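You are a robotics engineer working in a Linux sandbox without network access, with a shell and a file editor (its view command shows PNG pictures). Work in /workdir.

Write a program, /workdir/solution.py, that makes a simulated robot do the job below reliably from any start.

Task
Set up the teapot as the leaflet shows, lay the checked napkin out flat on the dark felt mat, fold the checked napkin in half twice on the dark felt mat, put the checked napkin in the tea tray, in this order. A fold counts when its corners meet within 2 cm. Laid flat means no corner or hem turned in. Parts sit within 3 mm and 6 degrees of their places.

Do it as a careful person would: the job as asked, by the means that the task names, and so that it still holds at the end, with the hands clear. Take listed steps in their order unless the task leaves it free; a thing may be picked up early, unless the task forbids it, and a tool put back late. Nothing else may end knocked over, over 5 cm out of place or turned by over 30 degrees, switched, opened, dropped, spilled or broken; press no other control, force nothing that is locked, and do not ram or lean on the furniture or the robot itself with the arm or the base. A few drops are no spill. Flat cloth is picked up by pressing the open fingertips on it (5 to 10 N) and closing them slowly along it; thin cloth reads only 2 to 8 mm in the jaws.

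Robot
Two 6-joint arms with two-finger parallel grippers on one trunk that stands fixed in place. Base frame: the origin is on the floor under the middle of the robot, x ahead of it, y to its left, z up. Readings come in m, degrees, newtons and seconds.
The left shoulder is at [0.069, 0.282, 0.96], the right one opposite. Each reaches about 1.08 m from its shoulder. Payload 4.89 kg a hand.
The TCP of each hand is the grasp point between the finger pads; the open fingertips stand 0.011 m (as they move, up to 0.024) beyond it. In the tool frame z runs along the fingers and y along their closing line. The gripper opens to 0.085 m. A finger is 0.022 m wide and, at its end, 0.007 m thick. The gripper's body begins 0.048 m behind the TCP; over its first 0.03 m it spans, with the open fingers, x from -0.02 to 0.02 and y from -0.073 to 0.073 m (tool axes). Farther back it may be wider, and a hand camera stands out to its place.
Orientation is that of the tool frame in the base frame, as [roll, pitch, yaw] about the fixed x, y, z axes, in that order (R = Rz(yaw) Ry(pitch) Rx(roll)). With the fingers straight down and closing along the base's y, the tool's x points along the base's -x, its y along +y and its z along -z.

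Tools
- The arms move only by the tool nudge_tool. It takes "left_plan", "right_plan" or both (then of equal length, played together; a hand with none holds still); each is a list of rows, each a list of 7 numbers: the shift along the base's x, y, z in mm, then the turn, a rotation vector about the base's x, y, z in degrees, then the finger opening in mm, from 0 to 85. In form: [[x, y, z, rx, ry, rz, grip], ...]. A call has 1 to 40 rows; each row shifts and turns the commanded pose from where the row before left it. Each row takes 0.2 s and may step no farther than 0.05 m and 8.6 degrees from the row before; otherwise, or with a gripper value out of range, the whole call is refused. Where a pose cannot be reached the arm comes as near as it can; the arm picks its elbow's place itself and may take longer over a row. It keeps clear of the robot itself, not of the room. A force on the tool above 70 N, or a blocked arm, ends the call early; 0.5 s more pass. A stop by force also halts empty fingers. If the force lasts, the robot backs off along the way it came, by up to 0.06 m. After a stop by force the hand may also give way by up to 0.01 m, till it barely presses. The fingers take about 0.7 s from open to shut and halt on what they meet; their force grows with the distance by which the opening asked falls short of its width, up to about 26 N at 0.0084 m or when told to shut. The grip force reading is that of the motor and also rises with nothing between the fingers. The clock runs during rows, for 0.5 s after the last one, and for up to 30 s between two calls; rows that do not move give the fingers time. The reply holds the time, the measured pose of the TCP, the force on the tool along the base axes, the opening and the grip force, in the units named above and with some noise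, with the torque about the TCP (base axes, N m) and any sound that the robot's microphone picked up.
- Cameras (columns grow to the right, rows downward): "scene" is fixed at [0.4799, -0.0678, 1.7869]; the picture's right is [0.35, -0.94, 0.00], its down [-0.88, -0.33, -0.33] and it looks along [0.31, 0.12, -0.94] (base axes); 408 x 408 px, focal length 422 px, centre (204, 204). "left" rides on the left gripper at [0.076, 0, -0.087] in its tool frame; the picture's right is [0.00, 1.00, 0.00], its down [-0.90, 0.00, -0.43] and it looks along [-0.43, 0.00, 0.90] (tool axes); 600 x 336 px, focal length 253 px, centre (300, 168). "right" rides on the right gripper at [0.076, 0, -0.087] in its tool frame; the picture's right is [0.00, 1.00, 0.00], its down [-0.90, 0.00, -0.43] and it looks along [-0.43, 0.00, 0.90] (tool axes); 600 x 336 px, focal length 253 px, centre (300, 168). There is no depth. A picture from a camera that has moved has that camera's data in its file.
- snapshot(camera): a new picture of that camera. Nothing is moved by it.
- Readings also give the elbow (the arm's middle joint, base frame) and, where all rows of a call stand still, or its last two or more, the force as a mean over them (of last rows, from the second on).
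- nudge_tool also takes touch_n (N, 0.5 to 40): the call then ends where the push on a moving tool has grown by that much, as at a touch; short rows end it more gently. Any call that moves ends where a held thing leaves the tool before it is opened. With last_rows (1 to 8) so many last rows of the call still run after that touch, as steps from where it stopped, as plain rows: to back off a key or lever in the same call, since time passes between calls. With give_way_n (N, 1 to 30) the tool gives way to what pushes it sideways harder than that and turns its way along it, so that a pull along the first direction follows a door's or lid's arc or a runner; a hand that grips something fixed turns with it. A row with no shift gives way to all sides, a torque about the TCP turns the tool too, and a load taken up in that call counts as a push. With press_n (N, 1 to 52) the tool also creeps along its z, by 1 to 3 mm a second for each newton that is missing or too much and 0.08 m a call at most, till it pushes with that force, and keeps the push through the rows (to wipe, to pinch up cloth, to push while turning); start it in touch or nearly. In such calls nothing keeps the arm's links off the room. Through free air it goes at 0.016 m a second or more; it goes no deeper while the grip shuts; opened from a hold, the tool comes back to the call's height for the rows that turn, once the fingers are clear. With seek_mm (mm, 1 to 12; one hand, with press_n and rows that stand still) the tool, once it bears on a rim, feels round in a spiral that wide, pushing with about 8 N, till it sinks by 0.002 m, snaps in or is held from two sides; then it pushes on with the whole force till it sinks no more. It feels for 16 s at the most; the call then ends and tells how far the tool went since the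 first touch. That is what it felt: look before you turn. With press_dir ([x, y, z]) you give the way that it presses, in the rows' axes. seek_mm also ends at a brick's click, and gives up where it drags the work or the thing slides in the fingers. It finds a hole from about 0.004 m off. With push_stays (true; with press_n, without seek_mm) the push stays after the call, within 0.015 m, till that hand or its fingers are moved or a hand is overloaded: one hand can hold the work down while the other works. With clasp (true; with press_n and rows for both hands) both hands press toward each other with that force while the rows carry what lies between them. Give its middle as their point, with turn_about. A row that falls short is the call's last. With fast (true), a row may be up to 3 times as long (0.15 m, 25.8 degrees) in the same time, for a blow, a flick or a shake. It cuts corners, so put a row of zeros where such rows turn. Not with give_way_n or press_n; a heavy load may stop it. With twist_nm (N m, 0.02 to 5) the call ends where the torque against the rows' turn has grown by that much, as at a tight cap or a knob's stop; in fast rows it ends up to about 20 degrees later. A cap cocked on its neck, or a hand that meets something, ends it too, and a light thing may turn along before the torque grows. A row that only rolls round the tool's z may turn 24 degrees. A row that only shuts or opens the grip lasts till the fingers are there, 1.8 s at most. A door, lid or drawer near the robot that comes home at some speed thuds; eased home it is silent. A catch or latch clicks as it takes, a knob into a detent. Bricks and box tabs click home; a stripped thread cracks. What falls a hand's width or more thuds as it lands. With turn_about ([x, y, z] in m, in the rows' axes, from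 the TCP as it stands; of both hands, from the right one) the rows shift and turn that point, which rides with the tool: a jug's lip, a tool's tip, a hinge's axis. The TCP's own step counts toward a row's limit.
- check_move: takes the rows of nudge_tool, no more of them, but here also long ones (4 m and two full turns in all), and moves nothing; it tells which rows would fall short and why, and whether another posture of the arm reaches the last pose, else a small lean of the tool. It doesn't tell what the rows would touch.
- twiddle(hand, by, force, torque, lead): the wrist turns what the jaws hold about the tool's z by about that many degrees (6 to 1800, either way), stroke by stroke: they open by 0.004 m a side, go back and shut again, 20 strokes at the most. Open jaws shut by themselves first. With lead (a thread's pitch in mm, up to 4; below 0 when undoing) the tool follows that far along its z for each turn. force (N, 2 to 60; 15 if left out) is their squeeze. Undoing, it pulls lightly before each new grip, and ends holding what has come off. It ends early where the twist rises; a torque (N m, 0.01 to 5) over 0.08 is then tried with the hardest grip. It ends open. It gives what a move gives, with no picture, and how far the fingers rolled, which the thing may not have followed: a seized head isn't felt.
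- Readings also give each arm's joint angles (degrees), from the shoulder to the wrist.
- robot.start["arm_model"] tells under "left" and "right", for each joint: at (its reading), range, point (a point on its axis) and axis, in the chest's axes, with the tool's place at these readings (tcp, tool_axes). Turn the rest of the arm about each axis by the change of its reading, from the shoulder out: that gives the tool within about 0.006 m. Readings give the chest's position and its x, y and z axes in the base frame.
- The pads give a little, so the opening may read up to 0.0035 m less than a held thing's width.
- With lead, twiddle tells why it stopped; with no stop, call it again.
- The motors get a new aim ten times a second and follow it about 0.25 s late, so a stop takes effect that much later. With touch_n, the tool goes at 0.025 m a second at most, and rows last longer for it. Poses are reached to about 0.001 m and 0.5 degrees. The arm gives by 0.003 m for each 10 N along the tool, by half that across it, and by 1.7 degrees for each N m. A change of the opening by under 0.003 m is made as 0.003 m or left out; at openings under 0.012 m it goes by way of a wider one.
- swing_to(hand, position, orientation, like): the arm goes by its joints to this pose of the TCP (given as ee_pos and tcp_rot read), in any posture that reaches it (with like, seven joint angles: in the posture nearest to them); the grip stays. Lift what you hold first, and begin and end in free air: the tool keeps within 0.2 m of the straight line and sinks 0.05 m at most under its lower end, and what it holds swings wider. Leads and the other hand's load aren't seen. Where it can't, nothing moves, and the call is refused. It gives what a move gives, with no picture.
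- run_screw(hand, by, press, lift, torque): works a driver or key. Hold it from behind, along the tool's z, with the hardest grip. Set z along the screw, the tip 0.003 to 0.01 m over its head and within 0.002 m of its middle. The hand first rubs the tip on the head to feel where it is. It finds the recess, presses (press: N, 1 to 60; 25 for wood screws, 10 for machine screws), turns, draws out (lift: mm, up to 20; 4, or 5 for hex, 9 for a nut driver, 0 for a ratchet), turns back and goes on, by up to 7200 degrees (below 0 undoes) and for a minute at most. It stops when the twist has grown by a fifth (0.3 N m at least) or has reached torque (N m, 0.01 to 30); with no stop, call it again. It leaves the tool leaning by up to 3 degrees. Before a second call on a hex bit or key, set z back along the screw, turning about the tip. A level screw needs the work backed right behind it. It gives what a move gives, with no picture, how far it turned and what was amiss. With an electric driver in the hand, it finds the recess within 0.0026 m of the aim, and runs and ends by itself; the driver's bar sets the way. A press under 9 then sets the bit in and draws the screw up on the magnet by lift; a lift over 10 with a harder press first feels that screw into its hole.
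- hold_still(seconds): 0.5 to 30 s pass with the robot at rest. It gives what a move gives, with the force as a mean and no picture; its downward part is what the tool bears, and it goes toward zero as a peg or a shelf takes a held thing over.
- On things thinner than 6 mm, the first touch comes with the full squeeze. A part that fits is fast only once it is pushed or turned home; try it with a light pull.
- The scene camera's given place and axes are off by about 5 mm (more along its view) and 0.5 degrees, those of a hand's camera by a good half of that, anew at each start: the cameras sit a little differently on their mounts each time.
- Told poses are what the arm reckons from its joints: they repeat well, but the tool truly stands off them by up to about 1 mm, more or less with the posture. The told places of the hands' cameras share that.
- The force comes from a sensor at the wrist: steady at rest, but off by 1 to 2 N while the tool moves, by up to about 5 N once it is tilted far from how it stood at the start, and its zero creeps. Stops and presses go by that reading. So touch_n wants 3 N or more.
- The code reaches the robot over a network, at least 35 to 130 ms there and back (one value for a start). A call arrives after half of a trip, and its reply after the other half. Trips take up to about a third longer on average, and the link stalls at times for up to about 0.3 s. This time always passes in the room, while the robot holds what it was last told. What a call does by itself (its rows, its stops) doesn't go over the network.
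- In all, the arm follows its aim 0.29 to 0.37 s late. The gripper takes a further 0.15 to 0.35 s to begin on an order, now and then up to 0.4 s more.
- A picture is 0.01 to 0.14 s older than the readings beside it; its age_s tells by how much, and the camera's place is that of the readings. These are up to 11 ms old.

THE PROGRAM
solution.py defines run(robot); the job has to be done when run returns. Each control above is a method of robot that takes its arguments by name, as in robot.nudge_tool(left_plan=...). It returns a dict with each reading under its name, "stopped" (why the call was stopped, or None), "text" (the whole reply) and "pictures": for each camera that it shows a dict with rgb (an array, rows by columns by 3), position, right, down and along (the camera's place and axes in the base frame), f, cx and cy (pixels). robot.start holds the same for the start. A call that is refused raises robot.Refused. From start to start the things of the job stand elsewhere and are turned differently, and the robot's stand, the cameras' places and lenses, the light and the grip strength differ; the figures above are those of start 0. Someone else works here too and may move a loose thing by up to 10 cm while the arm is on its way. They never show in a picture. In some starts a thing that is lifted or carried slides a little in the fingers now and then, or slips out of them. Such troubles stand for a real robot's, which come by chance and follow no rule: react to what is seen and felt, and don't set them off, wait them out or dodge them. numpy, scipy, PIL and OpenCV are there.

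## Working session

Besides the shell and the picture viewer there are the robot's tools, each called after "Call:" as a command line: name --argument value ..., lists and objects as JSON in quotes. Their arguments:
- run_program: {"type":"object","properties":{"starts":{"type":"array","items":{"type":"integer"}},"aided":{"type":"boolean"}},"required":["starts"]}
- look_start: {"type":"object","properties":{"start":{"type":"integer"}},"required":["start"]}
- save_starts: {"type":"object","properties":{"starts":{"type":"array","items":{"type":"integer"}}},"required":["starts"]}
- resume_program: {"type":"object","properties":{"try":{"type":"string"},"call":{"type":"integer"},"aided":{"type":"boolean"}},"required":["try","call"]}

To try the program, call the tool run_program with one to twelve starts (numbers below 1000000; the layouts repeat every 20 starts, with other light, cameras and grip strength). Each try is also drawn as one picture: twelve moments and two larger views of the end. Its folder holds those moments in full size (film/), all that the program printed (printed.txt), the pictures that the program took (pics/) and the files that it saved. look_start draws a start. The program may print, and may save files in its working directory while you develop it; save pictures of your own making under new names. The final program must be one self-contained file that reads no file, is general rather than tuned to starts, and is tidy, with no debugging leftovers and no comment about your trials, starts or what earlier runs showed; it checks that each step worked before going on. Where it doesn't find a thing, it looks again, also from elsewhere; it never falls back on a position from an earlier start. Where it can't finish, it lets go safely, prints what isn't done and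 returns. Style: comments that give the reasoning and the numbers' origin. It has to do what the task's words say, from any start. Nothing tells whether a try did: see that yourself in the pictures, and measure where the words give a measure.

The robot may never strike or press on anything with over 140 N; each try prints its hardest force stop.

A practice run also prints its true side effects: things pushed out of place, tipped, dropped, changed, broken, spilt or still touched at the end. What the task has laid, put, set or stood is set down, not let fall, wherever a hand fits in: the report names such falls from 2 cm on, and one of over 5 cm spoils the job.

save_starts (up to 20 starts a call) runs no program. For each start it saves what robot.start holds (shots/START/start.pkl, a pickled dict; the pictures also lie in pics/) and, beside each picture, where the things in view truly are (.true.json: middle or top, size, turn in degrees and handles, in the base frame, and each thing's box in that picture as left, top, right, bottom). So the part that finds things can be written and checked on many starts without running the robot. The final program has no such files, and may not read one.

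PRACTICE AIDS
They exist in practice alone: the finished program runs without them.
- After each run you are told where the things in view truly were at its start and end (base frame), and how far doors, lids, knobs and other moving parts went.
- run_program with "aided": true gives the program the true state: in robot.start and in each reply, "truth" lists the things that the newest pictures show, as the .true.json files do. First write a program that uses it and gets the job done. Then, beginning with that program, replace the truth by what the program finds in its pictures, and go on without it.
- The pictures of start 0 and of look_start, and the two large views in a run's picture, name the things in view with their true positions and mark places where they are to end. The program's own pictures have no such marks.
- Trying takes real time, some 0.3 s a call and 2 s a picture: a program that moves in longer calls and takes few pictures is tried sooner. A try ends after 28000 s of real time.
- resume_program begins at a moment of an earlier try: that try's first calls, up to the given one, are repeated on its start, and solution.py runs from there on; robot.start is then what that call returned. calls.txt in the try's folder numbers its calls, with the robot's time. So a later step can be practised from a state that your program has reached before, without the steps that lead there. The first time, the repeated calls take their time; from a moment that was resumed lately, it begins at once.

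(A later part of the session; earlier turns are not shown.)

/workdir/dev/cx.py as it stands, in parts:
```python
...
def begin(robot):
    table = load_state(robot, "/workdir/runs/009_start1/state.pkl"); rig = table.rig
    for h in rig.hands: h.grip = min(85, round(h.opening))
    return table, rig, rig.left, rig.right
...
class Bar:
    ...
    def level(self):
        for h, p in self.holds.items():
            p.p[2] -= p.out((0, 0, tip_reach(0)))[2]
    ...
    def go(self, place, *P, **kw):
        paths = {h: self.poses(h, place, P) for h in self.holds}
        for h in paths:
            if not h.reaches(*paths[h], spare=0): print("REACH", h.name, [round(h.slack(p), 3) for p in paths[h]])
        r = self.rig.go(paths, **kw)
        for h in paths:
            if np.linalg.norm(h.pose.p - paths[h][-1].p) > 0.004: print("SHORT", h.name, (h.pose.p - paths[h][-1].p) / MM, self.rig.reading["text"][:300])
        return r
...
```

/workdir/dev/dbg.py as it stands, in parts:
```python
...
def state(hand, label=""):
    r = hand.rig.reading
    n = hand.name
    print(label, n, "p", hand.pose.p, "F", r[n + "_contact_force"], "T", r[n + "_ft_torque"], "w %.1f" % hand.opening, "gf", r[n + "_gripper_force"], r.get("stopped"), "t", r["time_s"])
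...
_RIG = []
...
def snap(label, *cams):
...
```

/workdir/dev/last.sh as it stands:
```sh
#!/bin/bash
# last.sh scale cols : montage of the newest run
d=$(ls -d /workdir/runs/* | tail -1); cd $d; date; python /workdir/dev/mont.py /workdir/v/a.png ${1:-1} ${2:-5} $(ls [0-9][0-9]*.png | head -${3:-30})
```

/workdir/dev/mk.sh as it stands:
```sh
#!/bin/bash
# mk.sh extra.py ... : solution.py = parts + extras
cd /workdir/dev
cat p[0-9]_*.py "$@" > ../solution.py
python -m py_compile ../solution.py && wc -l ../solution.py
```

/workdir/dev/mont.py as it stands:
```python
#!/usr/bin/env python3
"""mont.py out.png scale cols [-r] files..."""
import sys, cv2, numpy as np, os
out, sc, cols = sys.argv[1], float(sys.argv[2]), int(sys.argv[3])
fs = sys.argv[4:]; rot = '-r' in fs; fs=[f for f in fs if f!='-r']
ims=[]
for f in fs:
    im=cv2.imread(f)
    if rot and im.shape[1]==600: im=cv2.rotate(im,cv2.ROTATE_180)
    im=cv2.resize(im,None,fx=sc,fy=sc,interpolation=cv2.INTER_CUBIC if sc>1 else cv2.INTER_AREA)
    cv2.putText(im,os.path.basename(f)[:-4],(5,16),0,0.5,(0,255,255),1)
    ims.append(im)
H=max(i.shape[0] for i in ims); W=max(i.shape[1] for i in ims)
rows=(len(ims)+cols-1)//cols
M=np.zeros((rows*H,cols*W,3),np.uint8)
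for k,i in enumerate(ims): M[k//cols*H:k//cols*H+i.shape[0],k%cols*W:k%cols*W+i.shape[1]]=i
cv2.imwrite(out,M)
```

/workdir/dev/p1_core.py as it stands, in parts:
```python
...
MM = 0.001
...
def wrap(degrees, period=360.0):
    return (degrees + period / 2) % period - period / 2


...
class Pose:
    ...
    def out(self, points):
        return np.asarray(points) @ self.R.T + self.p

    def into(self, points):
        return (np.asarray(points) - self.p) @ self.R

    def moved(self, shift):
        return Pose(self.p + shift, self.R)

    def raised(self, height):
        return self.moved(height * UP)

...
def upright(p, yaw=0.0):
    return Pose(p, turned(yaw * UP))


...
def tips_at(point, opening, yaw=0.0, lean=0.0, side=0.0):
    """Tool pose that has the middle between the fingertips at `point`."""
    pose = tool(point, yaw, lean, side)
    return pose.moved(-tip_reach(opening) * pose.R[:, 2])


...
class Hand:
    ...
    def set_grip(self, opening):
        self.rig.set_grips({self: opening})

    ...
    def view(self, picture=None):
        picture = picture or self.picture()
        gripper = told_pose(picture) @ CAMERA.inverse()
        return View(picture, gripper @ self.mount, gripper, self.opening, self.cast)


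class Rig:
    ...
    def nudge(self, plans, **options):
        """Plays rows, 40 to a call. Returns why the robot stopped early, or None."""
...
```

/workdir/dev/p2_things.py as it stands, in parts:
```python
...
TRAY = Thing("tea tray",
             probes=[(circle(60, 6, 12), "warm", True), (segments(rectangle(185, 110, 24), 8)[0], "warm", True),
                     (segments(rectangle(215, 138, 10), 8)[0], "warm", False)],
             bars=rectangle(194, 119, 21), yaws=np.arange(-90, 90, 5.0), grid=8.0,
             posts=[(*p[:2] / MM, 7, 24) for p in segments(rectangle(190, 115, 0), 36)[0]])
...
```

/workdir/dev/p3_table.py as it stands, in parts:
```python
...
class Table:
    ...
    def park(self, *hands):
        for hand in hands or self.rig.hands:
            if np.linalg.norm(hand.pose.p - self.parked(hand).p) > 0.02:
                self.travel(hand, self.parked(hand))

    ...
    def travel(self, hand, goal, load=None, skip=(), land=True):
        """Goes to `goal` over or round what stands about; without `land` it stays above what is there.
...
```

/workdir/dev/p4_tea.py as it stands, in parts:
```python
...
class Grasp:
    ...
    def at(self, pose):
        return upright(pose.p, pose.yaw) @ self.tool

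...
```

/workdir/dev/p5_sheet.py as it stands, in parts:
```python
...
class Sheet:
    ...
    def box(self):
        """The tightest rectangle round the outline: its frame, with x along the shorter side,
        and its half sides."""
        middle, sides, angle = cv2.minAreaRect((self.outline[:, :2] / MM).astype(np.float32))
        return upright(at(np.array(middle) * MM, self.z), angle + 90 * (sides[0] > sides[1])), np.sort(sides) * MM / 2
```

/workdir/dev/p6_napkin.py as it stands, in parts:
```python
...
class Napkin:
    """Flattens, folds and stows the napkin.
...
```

View /workdir/v/a.png

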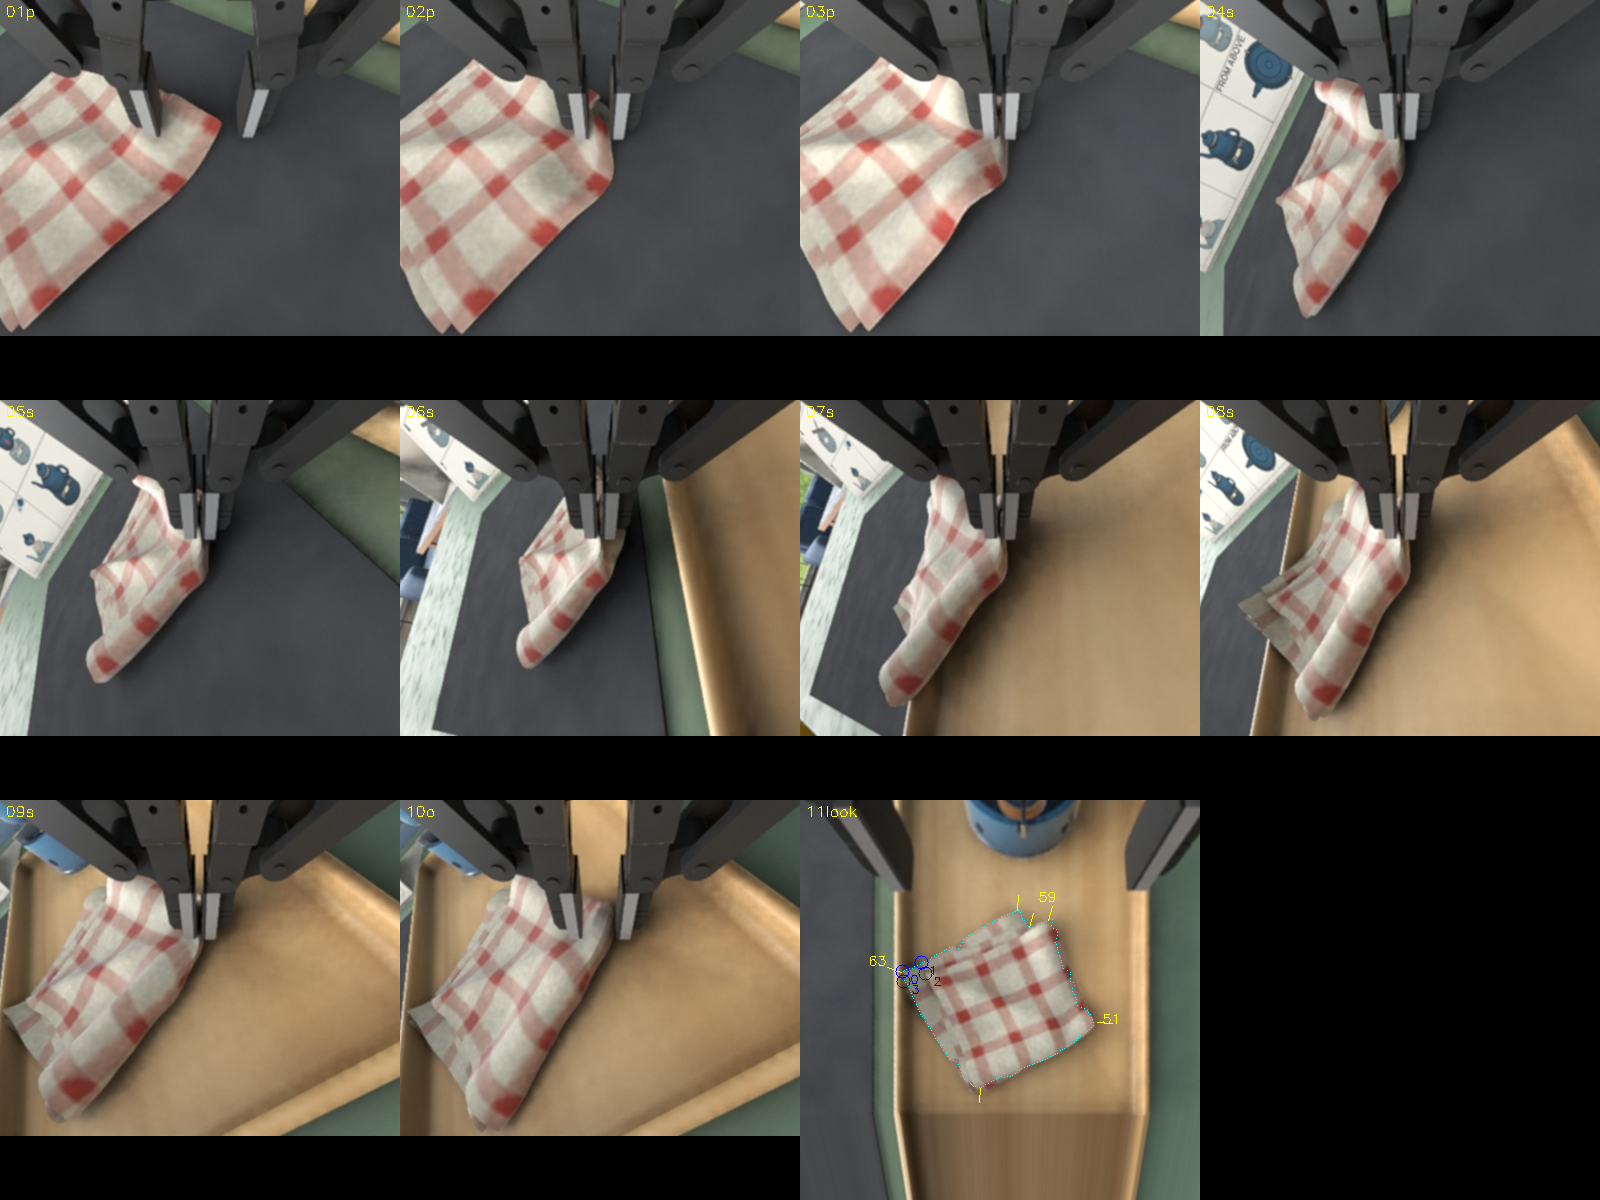

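```bash
cd /workdir/dev; cat > c39.py <<'EOF'
def run(robot):
    table, rig, L, R = begin(robot)
    n = Napkin(table); _RIG[:] = [None, rig]
    try:
        sheet = n.sheet(R.view(), n.mat.p, 0.35, R)
        hand, tray = R, table.place[TRAY].p
        frame, half = sheet.box()
        frame = upright(frame.p, wrap(frame.yaw, 90))
        x, y, _ = frame.into(sheet.outline).T
        aside = 0.01
        edge = frame.out((x[np.abs(y - aside) < 0.015].min(), aside, 0))
        d = frame.R[:, 0]
        span = 26
        def heel(x, tilt, w=span, z=0):
            """lower finger's lowest corner at x from the edge"""
            pose = tips_at(at(edge + x * MM * d, table.level[hand] + z * MM), w, frame.yaw - 90, 0, tilt)
            down = pose.R[:, 1] * -np.sign(pose.R[2, 1])
            return pose.moved(-down * (w / 2 + 7) * MM)
        table.park(L)
        table.travel(hand, heel(-15, 40).raised(0.06))
        hand.set_grip(span)
        hand.go(heel(-15, 40, z=3), speed=0.06, rest=1); snap("a", "right"); state(hand)
        rig.nudge({hand: [[0] * 6 + [span]] * 6 + [[*3 * d, 0, 0, 0, span]] * 7}, press_n=2, press_dir=[0, 0, -1]); snap("b", "right"); state(hand)
        rig.nudge({hand: [[0] * 6 + [span]] * 1 + [[*3 * d, 0, 0, 0, span]] * 4}, press_n=2, press_dir=[0, 0, -1]); snap("b", "right"); state(hand)
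        rig.nudge({hand: [[0] * 6 + [span]] * 1 + [[*3 * d, 0, 0, 0, span]] * 4}, press_n=2, press_dir=[0, 0, -1]); snap("b", "right"); state(hand)
        hand.go(heel(28, 58, z=0.5), speed=0.03, rest=1); snap("c", "right"); state(hand)
        hand.grip = 0
        hand.go(heel(28, 58, 3, z=1.5), speed=0.015, rest=3); snap("d", "right"); state(hand)
        hand.go(heel(5, 58, 3, z=12), speed=0.03, rest=1); snap("e", "right"); state(hand)
    except (Stuck, Setback) as e:
        print("STUCK", e)
EOF
./mk.sh dbg.py cx.py c39.py
```

```text
2034 ../solution.py
```

Call:
resume_program --try "049_start1" --call 335 --aided true

```text
start 1: the program ran to its end; ended at 618 s after 18 calls; force stops 0; side effects: wj napkin is still touched; picture: runs/060_start1/film.png
truly, at the start (base frame, m): tealight glass middle [0.716, -0.19, 0.749], turned 104.0 degrees; tealight middle [0.701, -0.1, 0.751], turned 128.0 degrees; warmer cross middle [0.724, 0.044, 0.75], turned -48.0 degrees; teapot middle [0.907, 0.044, 0.781], turned 112.0 degrees; tea infuser middle [0.791, -0.19, 0.773], turned -86.0 degrees; teapot lid middle [0.853, -0.113, 0.759], turned 176.0 degrees; checked napkin middle [0.797, 0.299, 0.758], its own corners [[0.742, 0.395, 0.757], [0.775, 0.283, 0.741], [0.828, 0.185, 0.741], [0.843, 0.395, 0.741]], 33% lying open; dark felt mat top [0.828, -0.03, 0.743], turned 180.0 degrees; tea tray top [0.843, -0.36, 0.746], turned 180.0 degrees; tea tray middle [0.843, -0.36, 0.752], turned -90.0 degrees
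truly, at the end (base frame, m): tealight glass middle [0.97, -0.36, 0.758], turned 74.0 degrees; warmer cross middle [0.97, -0.361, 0.789], turned -90.0 degrees; teapot middle [0.97, -0.358, 0.834], turned -90.0 degrees; tea infuser middle [0.971, -0.359, 0.852], turned -100.0 degrees; teapot lid middle [0.972, -0.359, 0.891], turned 159.0 degrees; checked napkin middle [0.826, -0.073, 0.748], its own corners [[0.896, -0.004, 0.744], [0.896, -0.011, 0.745], [0.869, -0.006, 0.751], [0.885, -0.005, 0.744]], 27% lying open; dark felt mat top [0.828, -0.03, 0.743], turned 180.0 degrees; tea tray top [0.843, -0.36, 0.746], turned 180.0 degrees; tea tray middle [0.843, -0.36, 0.752], turned -90.0 degrees; tea warmer middle [0.971, -0.36, 0.768], turned -90.0 degrees; tea set leaflet middle [1.158, 0.004, 0.873], turned -95.0 degrees
01a t 605.2 open 0.27 K [[906, -7, 744], [906, -14, 745], [901, -14, 749], [896, -9, 744]] tips [[420, 450, 986], [763, -65, 757]] w [15.7, 26.0]
 right p [ 0.7472 -0.0643  0.7752] F [1.0, 0.6, 3.3] T [-0.05, 0.44, -0.04] w 26.0 gf 0.1 None t 605.2
02b t 608.6 open 0.26 K [[906, -7, 744], [907, -14, 745], [902, -13, 748], [896, -9, 744]] tips [[420, 450, 986], [783, -65, 760]] w [15.7, 26.0]
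 right p [ 0.7676 -0.0648  0.778 ] F [1.0, 1.1, 3.1] T [-0.11, 0.44, -0.1] w 26.0 gf 0.0 None t 608.6
03b t 610.3 open 0.25 K [[906, -7, 744], [908, -14, 745], [902, -13, 746], [896, -8, 744]] tips [[420, 450, 986], [796, -66, 760]] w [15.7, 26.0]
 right p [ 0.7801 -0.0655  0.7789] F [0.5, 0.4, 3.1] T [-0.03, 0.4, -0.03] w 26.0 gf 0.8 None t 610.3
04b t 612.1 open 0.24 K [[911, -7, 744], [912, -14, 745], [907, -13, 746], [900, -8, 744]] tips [[420, 450, 986], [807, -66, 761]] w [15.7, 26.0]
 right p [ 0.7919 -0.0658  0.7791] F [1.1, 0.7, 2.9] T [-0.06, 0.43, -0.04] w 26.0 gf 0.1 None t 612.1
05c t 613.7 open 0.25 K [[911, -7, 744], [912, -14, 745], [907, -13, 747], [900, -8, 744]] tips [[420, 450, 986], [800, -66, 761]] w [15.7, 25.5]
 right p [ 0.7796 -0.0652  0.7735] F [0.5, 0.3, 6.8] T [-0.05, 0.69, -0.09] w 25.5 gf 0.0 None t 613.7
06d t 616.1 open 0.25 K [[915, -8, 744], [916, -15, 744], [897, -11, 751], [901, -8, 744]] tips [[420, 450, 986], [796, -66, 754]] w [15.7, 2.0]
 right p [ 0.7755 -0.0652  0.7662] F [4.9, -0.6, 13.0] T [0.0, 0.52, -0.19] w 2.0 gf 20.6 None t 616.1
07e t 618.1 open 0.27 K [[896, -4, 744], [896, -11, 745], [869, -6, 751], [885, -5, 744]] tips [[420, 450, 986], [770, -65, 756]] w [15.7, 2.0]
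 right p [ 0.7494 -0.0641  0.7692] F [2.3, 0.6, 4.5] T [-0.02, 0.62, -0.1] w 2.0 gf 20.5 None t 618.1
```

```bash
/workdir/dev/last.sh 1 4 36
```

```text
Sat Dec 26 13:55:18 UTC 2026
```

View /workdir/v/a.png

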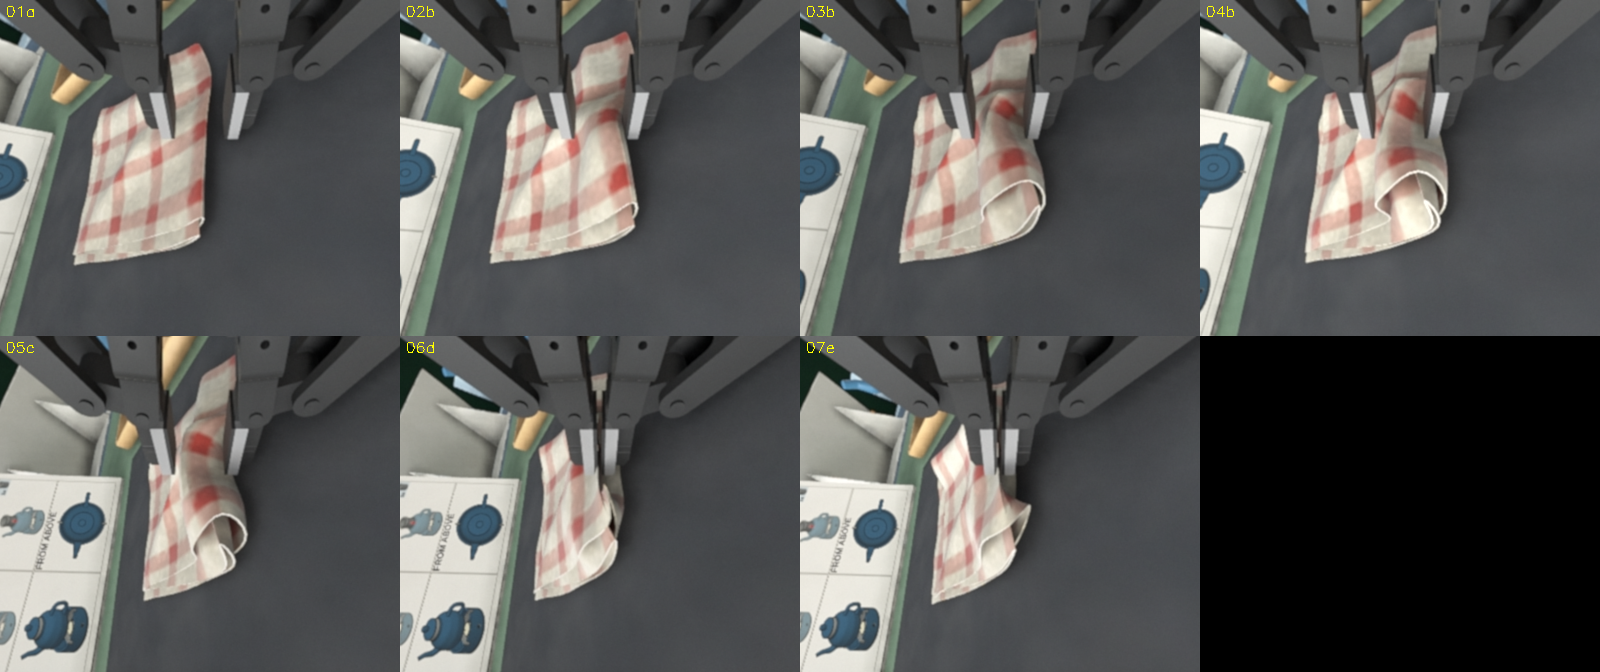

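```bash
cd /workdir/dev; ls; wc -l p*_*.py; cat p1_core.py
```

```text
base0.py
c1.py
c10.py
c11.py
c12.py
c13.py
c14.py
c15.py
c16.py
c17.py
c18.py
c19.py
c2.py
c20.py
c21.py
c22.py
c23.py
c24.py
c25.py
c26.py
c27.py
c28.py
c29.py
c3.py
c30.py
c31.py
c32.py
c33.py
c34.py
c35.py
c36.py
c37.py
c38.py
c39.py
c4.py
c5.py
c6.py
c7.py
c8.py
c9.py
cal0.py
cal1.py
cv.py
cx.py
dbg.py
e1.py
e2.py
e3.py
e4.py
e5.py
e6.py
e7.py
fing.py
fing2.py
g1.py
kin.py
last.sh
lib.py
m1.py
m2.py
meas.py
meas2.py
mk.sh
mont.py
mount0.pkl
off.py
p1_core.py
p2_things.py
p3_table.py
p4_tea.py
p5_sheet.py
p6_napkin.py
par0.pkl
segs.pkl
side.py
t1.py
t2.py
t3.py
t4.py
t5.py
t6.py
t7.py
t8.py
t9.py
tl.py
  488 p1_core.py
  214 p2_things.py
  208 p3_table.py
  299 p4_tea.py
  133 p5_sheet.py
  480 p6_napkin.py
 1822 total
import itertools

import cv2
import numpy as np
from scipy import ndimage
from scipy.interpolate import CubicSpline
from scipy.spatial.transform import Rotation

MM = 0.001
UP = np.array([0.0, 0.0, 1.0])
ROW_S = 0.2                  # duration of one row of nudge_tool
OPEN = 85.0                  # widest opening, mm
TABLE = 0.74                 # a standard table's height; a first guess that the hands' cameras refine


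class Stuck(Exception):
    """A step that could not be done; the message says which."""


# ---------------------------------------------------------------- geometry

def unit(v):
    v = np.asarray(v, float)
    return v / (np.linalg.norm(v, axis=-1, keepdims=True) + 1e-12)


def wrap(degrees, period=360.0):
    return (degrees + period / 2) % period - period / 2


def ramp(value, none, full):
    return np.clip((value - none) / (full - none), 0, 1)


def heading(v):
    return np.degrees(np.arctan2(v[1], v[0]))


def toward(degrees):
    return np.array([np.cos(np.radians(degrees)), np.sin(np.radians(degrees)), 0.0])


def at(xy, z):
    return np.array([xy[0], xy[1], z], float)


def apart(a, b):
    """Distance as seen from above."""
    return float(np.hypot(a[0] - b[0], a[1] - b[1]))


def turned(degrees):
    return Rotation.from_rotvec(np.asarray(degrees, float), degrees=True).as_matrix()


def turn_of(R):
    return Rotation.from_matrix(R).as_rotvec(degrees=True)


class Pose:
    """A rigid frame: origin p and axes R (columns)."""

    def __init__(self, p, R=None):
        self.p = np.array(p, float)
        self.R = np.eye(3) if R is None else R

    def __matmul__(self, other):
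        return Pose(self.out(other.p), self.R @ other.R)

    def inverse(self):
        return Pose(-self.p @ self.R, self.R.T)

    def out(self, points):
        return np.asarray(points) @ self.R.T + self.p

    def into(self, points):
        return (np.asarray(points) - self.p) @ self.R

    def moved(self, shift):
        return Pose(self.p + shift, self.R)

    def raised(self, height):
        return self.moved(height * UP)

    @property
    def yaw(self):
        return heading(self.R[:, 0])

    @property
    def tilt(self):
        return np.degrees(np.arccos(np.clip(self.R[2, 2], -1, 1)))


def upright(p, yaw=0.0):
    return Pose(p, turned(yaw * UP))


FINGERS_DOWN = np.diag([-1.0, 1.0, -1.0])


def tool(p, yaw=0.0, lean=0.0, side=0.0):
    """Tool pose whose camera faces `yaw` and whose fingertips swing `lean` degrees that way.

    Leaning keeps the pads upright; `side` swings the fingertips to the left of `yaw`.
    """
    return Pose(p, turned(yaw * UP) @ turned([0, -lean, 0]) @ turned([side, 0, 0]) @ FINGERS_DOWN)


def yaw_and_swing(pose):
    """Splits a tool's orientation into a roll about the vertical and a swing away from it."""
    x, y, z, w = Rotation.from_matrix(pose.R @ FINGERS_DOWN).as_quat()
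    yaw = wrap(2 * np.degrees(np.arctan2(z, w)))
    return yaw, turn_of(pose.R @ FINGERS_DOWN @ turned(-yaw * UP))


def between(a, b, shares):
    """Tool poses from a to b. The roll never passes 180 degrees, where the wrist has its stop."""
    (yaw_a, swing_a), (yaw_b, swing_b) = yaw_and_swing(a), yaw_and_swing(b)
    return [Pose(a.p + s * (b.p - a.p), turned(swing_a + s * (swing_b - swing_a))
                 @ turned((yaw_a + s * (yaw_b - yaw_a)) * UP) @ FINGERS_DOWN) for s in shares]


def swept_angle(a, b):
    (yaw_a, swing_a), (yaw_b, swing_b) = yaw_and_swing(a), yaw_and_swing(b)
    return np.hypot(yaw_b - yaw_a, np.linalg.norm(swing_b - swing_a))


def tip_reach(opening):
    """How far the fingertips stand beyond the TCP: they ride on 57 mm parallel links,
    which gives the stated 11 mm when open and 24 mm when nearly shut."""
    sideways = 37.6 - (OPEN - opening) / 2
    return min(np.sqrt(57.15 ** 2 - sideways ** 2) - 32.5, 24.0) * MM


def tips_at(point, opening, yaw=0.0, lean=0.0, side=0.0):
    """Tool pose that has the middle between the fingertips at `point`."""
    pose = tool(point, yaw, lean, side)
    return pose.moved(-tip_reach(opening) * pose.R[:, 2])


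# The gripper as boxes in the tool frame: (half x, inner y, outer y, from, to), in mm, with y
# counted from the pad's face and the last two from the fingertip back. Measured in the hand
# camera's pictures: pad, its backing, inner link, outer link.
FINGER_BOXES = np.array([(11, 0, 7, 0, 38), (8, 0, 13, 8, 40), (20, -4, 16, 36, 70), (18, 0, 33, 42, 75)]) * MM
BODY_BOXES = np.array([((-20, -40, -80), (20, 40, -48)),        # knuckles, as stated
                       ((-42, -45, -200), (42, 45, -78)),       # housing and wrist
                       ((55, -24, -125), (105, 24, -72))]) * MM  # camera, with a margin


def gripper_boxes(opening):
    half, tip = opening * MM / 2, tip_reach(opening)
    boxes = []
    for x, inner, outer, start, end in FINGER_BOXES:
        boxes.append([(-x, half + inner, tip - end), (x, half + outer, tip - start)])
        boxes.append([(-x, -half - outer, tip - end), (x, -half - inner, tip - start)])
    return np.concatenate([boxes, BODY_BOXES])


def gripper_points(opening):
    """Points all over the gripper, for clearance checks."""
    grid = np.array(list(itertools.product((0, 0.5, 1), repeat=3)))
    return np.concatenate([low + grid * (high - low) for low, high in gripper_boxes(opening)])


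# ---------------------------------------------------------------- pictures

# The hand camera in the tool frame; columns: right, down, along.
CAMERA = Pose([0.07645, 0.0, -0.087], np.array([[0, 1, 0], [-0.90259, 0, -0.4305], [-0.4305, 0, 0.90259]]).T)


def told_pose(picture):
    u, _, vt = np.linalg.svd(np.array([picture["right"], picture["down"], picture["along"]], float).T)
    return Pose(picture["position"], u @ vt)


class View:
    """A picture with the pose of its camera and, for a hand's camera, of the gripper in it."""

    def __init__(self, picture, camera, gripper=None, opening=OPEN, cast=(0.0, 0.0)):
        self.rgb, self.cast = np.asarray(picture["rgb"]), cast
        self.smooth = cv2.GaussianBlur(self.rgb.astype(np.float32), (0, 0), 0.7)
        self.camera, self.gripper, self.opening = camera, gripper, opening
        self.f = picture["f"]
        self.centre = np.array([picture["cx"], picture["cy"]]) - 0.5
        self.size = np.array(self.rgb.shape[1::-1])
        self.cache = {}

    def pixel(self, points):
        q = self.camera.into(points)
        return q[..., :2] / np.maximum(q[..., 2:], 1e-3) * self.f + self.centre

    def ray(self, pixels):
        flat = (np.asarray(pixels, float) - self.centre) / self.f
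        return unit(np.concatenate([flat, np.ones_like(flat[..., :1])], -1) @ self.camera.R.T)

    def on_level(self, pixels, z):
        ray = self.ray(pixels)
        return self.camera.p + ray * (z - self.camera.p[2]) / np.minimum(ray[..., 2:], -1e-3)

    def sample(self, image, pixels):
        """Values of `image` between its pixels; `pixels` has the shape (m, n, 2)."""
        pixels = np.clip(pixels, -9, 9999).astype(np.float32)
        return np.concatenate([cv2.remap(image, part[..., 0], part[..., 1], cv2.INTER_LINEAR,
                                         borderMode=cv2.BORDER_REPLICATE)
                               for part in np.split(pixels, range(30000, len(pixels), 30000))])

    def tint(self):
        """Per pixel log(red / green) and log(blue / green), less the camera's colour cast."""
        log = np.log(self.smooth + 4)
        return log[..., 0] - log[..., 1] - self.cast[0], log[..., 2] - log[..., 1] - self.cast[1]

    def hidden(self):
        """The pixels that the hand's own fingers cover, and the picture's border."""
        if "hidden" not in self.cache:
            mask = np.pad(np.zeros(self.size[::-1] - 2, np.uint8), 1, constant_values=1)
            if self.gripper is not None:
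                for box in gripper_boxes(self.opening)[:-2]:
                    corners = self.pixel(self.gripper.out(list(itertools.product(*box.T))))
                    cv2.fillConvexPoly(mask, cv2.convexHull(corners.round().astype(np.int32)), 1)
            self.cache["hidden"] = mask > 0
        return self.cache["hidden"]

    def colour(self, name):
        """0 to 1 per pixel: how well it fits the named colour; 0.5 where the fingers are.

        Tints against the felt's grey: glaze (-0.36, 0.18), amber glass (0.3, -0.45),
        tray (0.21, -0.35), table (-0.15, -0.2), wax (0.05, -0.1).
        """
        if name not in self.cache:
            red, blue = self.tint()
            light = self.smooth.mean(2)
            if name == "blue":
                fit = ramp(blue - red, 0.12, 0.25)
            elif name == "warm":
                fit = ramp(red - blue, 0.25, 0.4)
            elif name == "green":
                fit = ramp(np.minimum(-red, -blue), 0.04, 0.1)
            elif name == "grey":
                fit = ramp(np.hypot(red, blue), 0.22, 0.13)
            elif name == "felt":  # lenient, as it is asked before the cast is known
                fit = ramp(light, 120, 95) * ramp(blue - red, 0.52, 0.4) * ramp(blue, -0.12, -0.07)
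            elif name == "white":
                fit = ramp(self.smooth.min(2), 135, 175) * ramp(np.hypot(red, blue), 0.32, 0.22)
            else:  # "line": lighter than both its sides and under 12 mm wide
                width = int(self.f * 6 * MM / (self.camera.p[2] - TABLE)) * 2 + 3
                ground = cv2.morphologyEx(light, cv2.MORPH_OPEN, np.ones((width, width)))
                fit = ramp(light / (ground + 1), 1.08, 1.3) * ramp(np.abs(red - blue), 0.25, 0.15)
            self.cache[name] = np.where(self.hidden(), 0.5, fit).astype(np.float32)
        return self.cache[name]

    def shows(self, points):
        """Which points lie in the picture and not behind the hand's own fingers."""
        pixels = self.pixel(points)
        shown = np.all((pixels > 2) & (pixels < self.size - 3), axis=-1)
        if self.gripper is not None:
            eye = self.gripper.into(self.camera.p)
            way = self.gripper.into(points) - eye + 1e-9
            for low, high in gripper_boxes(self.opening)[:-2]:
                a, b = (low - 0.7 * MM - eye) / way, (high + 0.7 * MM - eye) / way
                enters, leaves = np.minimum(a, b).max(-1), np.maximum(a, b).min(-1)
                shown &= (enters > leaves) | (enters > 1)
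        return shown

    def normals(self, points, tangents):
        pixels = self.pixel(points)
        along = unit(self.pixel(points + 0.1 * MM * tangents) - pixels)
        return pixels, np.stack([-along[..., 1], along[..., 0]], -1)

    def edges_near(self, points, tangents, reach):
        """For each model edge point the colour edge nearest across it, within `reach` pixels."""
        pixels, normals = self.normals(points, tangents)
        along = normals[:, ::-1] * [1, -1]
        steps = np.arange(-reach - 1, reach + 1.01, 0.5)
        line = pixels[:, None] + steps[:, None] * normals[:, None]
        colours = sum(self.sample(self.smooth, line + s * along[:, None]) for s in (-1.5, 0, 1.5)) / 3
        slope = np.linalg.norm(colours[:, 2:] - colours[:, :-2], axis=2)
        inner, steps = slope[:, 1:-1], steps[2:-2]
        peaks = inner * (inner >= slope[:, 2:]) * (inner >= slope[:, :-2])
        # The root keeps a strong edge nearby from drowning a weaker one in the right place.
        best = (np.sqrt(peaks) * np.exp(-0.5 * (steps / reach) ** 2)).argmax(1)
        rows = np.arange(len(best))
        a, b, c = (slope[rows, best + k] for k in range(3))
        offset = steps[best] + np.clip(0.25 * (a - c) / np.minimum(a - 2 * b + c, -1e-6), -0.5, 0.5)
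        return pixels + offset[:, None] * normals, normals, peaks[rows, best] > 5.0  # grain stays under 5

    def edge_strength(self, pixels, normals, blur):
        """0 to 1: how clearly an edge runs across `normals` at `pixels`, give or take `blur` pixels."""
        if blur not in self.cache:
            gx, gy = (cv2.Sobel(self.smooth, cv2.CV_32F, *d, scale=1 / 8) for d in ((1, 0), (0, 1)))
            tensor = np.dstack([(gx * gx).sum(2), 2 * (gx * gy).sum(2), (gy * gy).sum(2)])
            tensor /= tensor[..., :1] + tensor[..., 2:] + 10.0 ** 2  # 10 levels a pixel count half
            self.cache[blur] = cv2.GaussianBlur(tensor, (0, 0), blur)
        tensor = self.sample(self.cache[blur], pixels)
        nx, ny = normals[..., 0], normals[..., 1]
        lead = (tensor[..., 0] - tensor[..., 2]) * (nx * nx - ny * ny) + 2 * tensor[..., 1] * nx * ny
        return np.maximum(lead, 0)


def segments(ends, count):
    """Points and tangents spread over straight edges given by their ends."""
    a, b = ends[:, None, 0], ends[:, None, 1]
    points = a + (np.arange(count)[:, None] + 0.5) / count * (b - a)
    return points.reshape(-1, 3), np.repeat(unit(b - a)[:, 0], count, axis=0)


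def fit_pose(view, outline, pose, spread, reaches=(4, 2.5, 1.5, 1.5), start=None):
    """Moves a model until its edges lie on the picture's.

    outline(pose) gives the visible edge points and tangents in the model's frame. `spread`
    says how far the pose may be off (3 shifts in mm, 3 turns in degrees; 0 pins it).
    Returns the pose and the share of the edge that was found within a pixel.
    """
    spread = np.asarray(spread, float) * [MM, MM, MM, 1, 1, 1]
    free = np.flatnonzero(spread)

    def posed(x):
        change = np.zeros(6)
        change[free] = x * spread[free]
        return Pose(pose.p + change[:3], turned(change[3:]) @ pose.R)

    x, share = np.zeros(len(free)), 0.0
    if start is not None:
        x = np.r_[start.p - pose.p, turn_of(start.R @ pose.R.T)][free] / spread[free]
    for reach in reaches:
        now = posed(x)
        points, tangents = outline(now)
        if len(points) < 12:
            return now, 0.0
        edges, normals, found = view.edges_near(now.out(points), tangents @ now.R.T, reach)

        def gaps(x):
            return ((view.pixel(posed(x).out(points)) - edges) * normals).sum(1)

        gap = gaps(x)
        slope = np.stack([(gaps(x + 0.01 * e) - gap) / 0.01 for e in np.eye(len(x))], 1)
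        step = np.zeros(len(x))
        for _ in range(6):
            # Neighbouring points err alike, so each counts as if it were 1.5 pixels off.
            weight = found / (1 + ((gap + slope @ step) / (reach / 3)) ** 2) / 1.5 ** 2
            step = -np.linalg.solve(slope.T @ (slope * weight[:, None]) + np.eye(len(x)), slope.T @ (weight * gap) + x)
        x = x + step
        share = np.mean(found & (np.abs(gap + slope @ step) < 1.0))
    return posed(x), share


# Edges of the open right-hand finger in the tool frame (mm), measured with a camera that
# had been calibrated from many viewpoints. The other finger is their mirror image.
FINGER_EDGES = np.array([
    [(11.5, 48.9, -25), (11.5, 48.9, 3)], [(11.3, 44.0, -25), (11.3, 44.0, 3)],
    [(-10.8, 42.65, -25), (-10.8, 42.65, 5)], [(5, 42.2, 9.5), (-6, 42.2, 9.5)],
    [(11, 48.2, -26.7), (11, 44.6, -26.7)], [(11.2, 48.0, 7.2), (11.2, 44.0, 7.2)],
    [(17.5, 66.7, -54), (17.5, 67.9, -44.6)], [(6.4, 66.1, -32.4), (6.4, 61, -30.6)],
    [(7.9, 55.4, -22), (7.9, 55.4, -12)]]) * MM


def camera_on_tool(pictures):
    """Where a hand's camera truly sits, from the open fingers in its pictures.

    The told mount is some 3 mm off, and the parts fit with 1 mm to spare. The mean of
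    several pictures keeps the fingers sharp and washes the background out.
    """
    mean = dict(pictures[0], rgb=np.mean([p["rgb"] for p in pictures], axis=0))
    view = View(mean, Pose(np.zeros(3)))
    points, tangents = segments(np.concatenate([FINGER_EDGES, FINGER_EDGES * [1, -1, 1]]), 10)
    told = CAMERA.inverse()
    across, along = np.arange(-8, 8.1, 0.8), np.arange(-13, 13.1, 1.0)
    shifts = np.array(list(itertools.product(across, across, along))) * MM
    pixels, normals = view.normals(told.out(points) + shifts[:, None], tangents @ told.R.T)
    rough = told.moved(shifts[view.edge_strength(pixels, normals, 1.0).mean(1).argmax()])
    pose, share = fit_pose(view, lambda _: (points, tangents), rough, (3, 3, 3, 0.4, 0.4, 0.4), (2.5, 2, 1.5, 1.5))
    return pose.inverse(), share


# ---------------------------------------------------------------- the arms

class Hand:
    """One arm: its readings, what it can reach, its moves and its camera."""

    def __init__(self, rig, name):
        self.rig, self.name = rig, name
        self.side = 1 if name == "left" else -1
        self.grip = OPEN
        self.mount, self.cast = CAMERA, (0.0, 0.0)
        start = rig.reading
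        # The camera's told place and the tool's differ by a steady fraction of a millimetre.
        # Everything is measured through the camera, so its version is the one to go by.
        self.bias = (told_pose(start["pictures"][name]) @ CAMERA.inverse()).p - start[name + "_ee_pos"]
        model = start["arm_model"][name]
        point, axis = np.array(model["point"]), np.array(model["axis"])

        def span(a, b):
            return np.linalg.norm(np.cross(point[b] - point[a], axis[1]))

        self.base = point[0] + start["chest position"]
        self.upper, self.fore, self.wrist = span(1, 3), span(3, 4), abs((point[6] - point[5]) @ axis[5])
        self.inset = abs((point[5] - point[0]) @ axis[1])
        self.length = abs((model["tcp"] - point[5]) @ axis[6])

    @property
    def pose(self):
        reading = self.rig.reading
        return Pose(reading[self.name + "_ee_pos"] + self.bias,
                    Rotation.from_euler("xyz", reading[self.name + "_tcp_rot"], degrees=True).as_matrix())

    @property
    def opening(self):
        return self.rig.reading[self.name + "_grip_width"] / MM

    @property
    def force(self):
        return np.array(self.rig.reading[self.name + "_contact_force"])

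    def slack(self, pose):
        """By how much the arm could stretch further at this pose; below 0 it is out of reach."""
        fingers = pose.R[:, 2]
        wrist = pose.p - self.length * fingers - self.base
        azimuth = heading(wrist) + self.side * np.degrees(np.arcsin(self.inset / max(apart(wrist, (0, 0)), 0.2)))
        across = toward(azimuth + 90)
        stretch = np.linalg.norm(wrist - (wrist @ across) * across - self.wrist * unit(np.cross(fingers, across)))
        if abs(yaw_and_swing(pose)[0] - azimuth) > 160:  # the last joint stops at 175 degrees
            return -1.0
        return self.upper + self.fore - stretch

    def reaches(self, *poses, spare=4 * MM):
        return all(self.slack(pose) > spare for pose in poses)

    def go(self, *poses, **how):
        return self.rig.go({self: poses}, **how)

    def settle(self, pose, within=0.3 * MM):
        """A move ends up to 1 mm off; short moves after it take that out."""
        for _ in range(3):
            if np.linalg.norm(self.pose.p - pose.p) < within and swept_angle(self.pose, pose) < 0.3:
                break
            self.go(pose, speed=0.02, rest=1)

        self.rig.set_grips({self: opening})

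    def picture(self):
        return self.rig.robot.snapshot(camera=self.name)["pictures"][self.name]

    def view(self, picture=None):
        picture = picture or self.picture()
        gripper = told_pose(picture) @ CAMERA.inverse()
        return View(picture, gripper @ self.mount, gripper, self.opening, self.cast)


class Rig:
    """The robot: turns lists of tool poses into rows and keeps the newest readings."""

    def __init__(self, robot):
        self.robot, self.reading, self.cast = robot, robot.start, (0.0, 0.0)
        self.left, self.right = self.hands = Hand(self, "left"), Hand(self, "right")

    def nudge(self, plans, **options):
        """Plays rows, 40 to a call. Returns why the robot stopped early, or None."""
        for first in range(0, len(next(iter(plans.values()))), 40):
            rows = {hand.name + "_plan": np.asarray(plan, float)[first:first + 40].tolist()
                    for hand, plan in plans.items()}
            self.reading = self.robot.nudge_tool(**rows, **options)
            if self.reading["stopped"]:
                return self.reading["stopped"]
        return None

    def go(self, paths, speed=0.2, spin=35.0, rest=0, **options):
        """Takes each hand through its poses, all in step. speed: m/s, spin: degrees/s."""
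        paths = {hand: [hand.pose, *poses] for hand, poses in paths.items()}
        seconds = np.max([[max(np.linalg.norm(b.p - a.p) / speed, swept_angle(a, b) / spin)
                           for a, b in zip(poses, poses[1:])] for poses in paths.values()], axis=0)
        clock = np.r_[0, np.cumsum(seconds + 1e-6)]
        ticks = np.interp(np.linspace(0, clock[-1], int(np.ceil(clock[-1] / ROW_S)) + 1), clock, range(len(clock)))
        plans = {}
        for hand, poses in paths.items():
            legs = np.minimum(ticks.astype(int), len(poses) - 2)
            stops = [between(poses[leg], poses[leg + 1], [tick - leg])[0] for leg, tick in zip(legs, ticks)]
            plans[hand] = [[*(b.p - a.p) / MM, *turn_of(b.R @ a.R.T), hand.grip] for a, b in zip(stops, stops[1:])]
            plans[hand] += [[0] * 6 + [hand.grip]] * rest
        return self.nudge(plans, **options)

    def set_grips(self, openings):
        for hand, opening in openings.items():
            hand.grip = float(np.clip(opening, 0, OPEN))
        return self.nudge({hand: [[0] * 6 + [hand.grip]] * 2 for hand in openings})

    def scene(self):
        picture = self.robot.snapshot(camera="scene")["pictures"]["scene"]
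        return View(picture, told_pose(picture), cast=self.cast)
```

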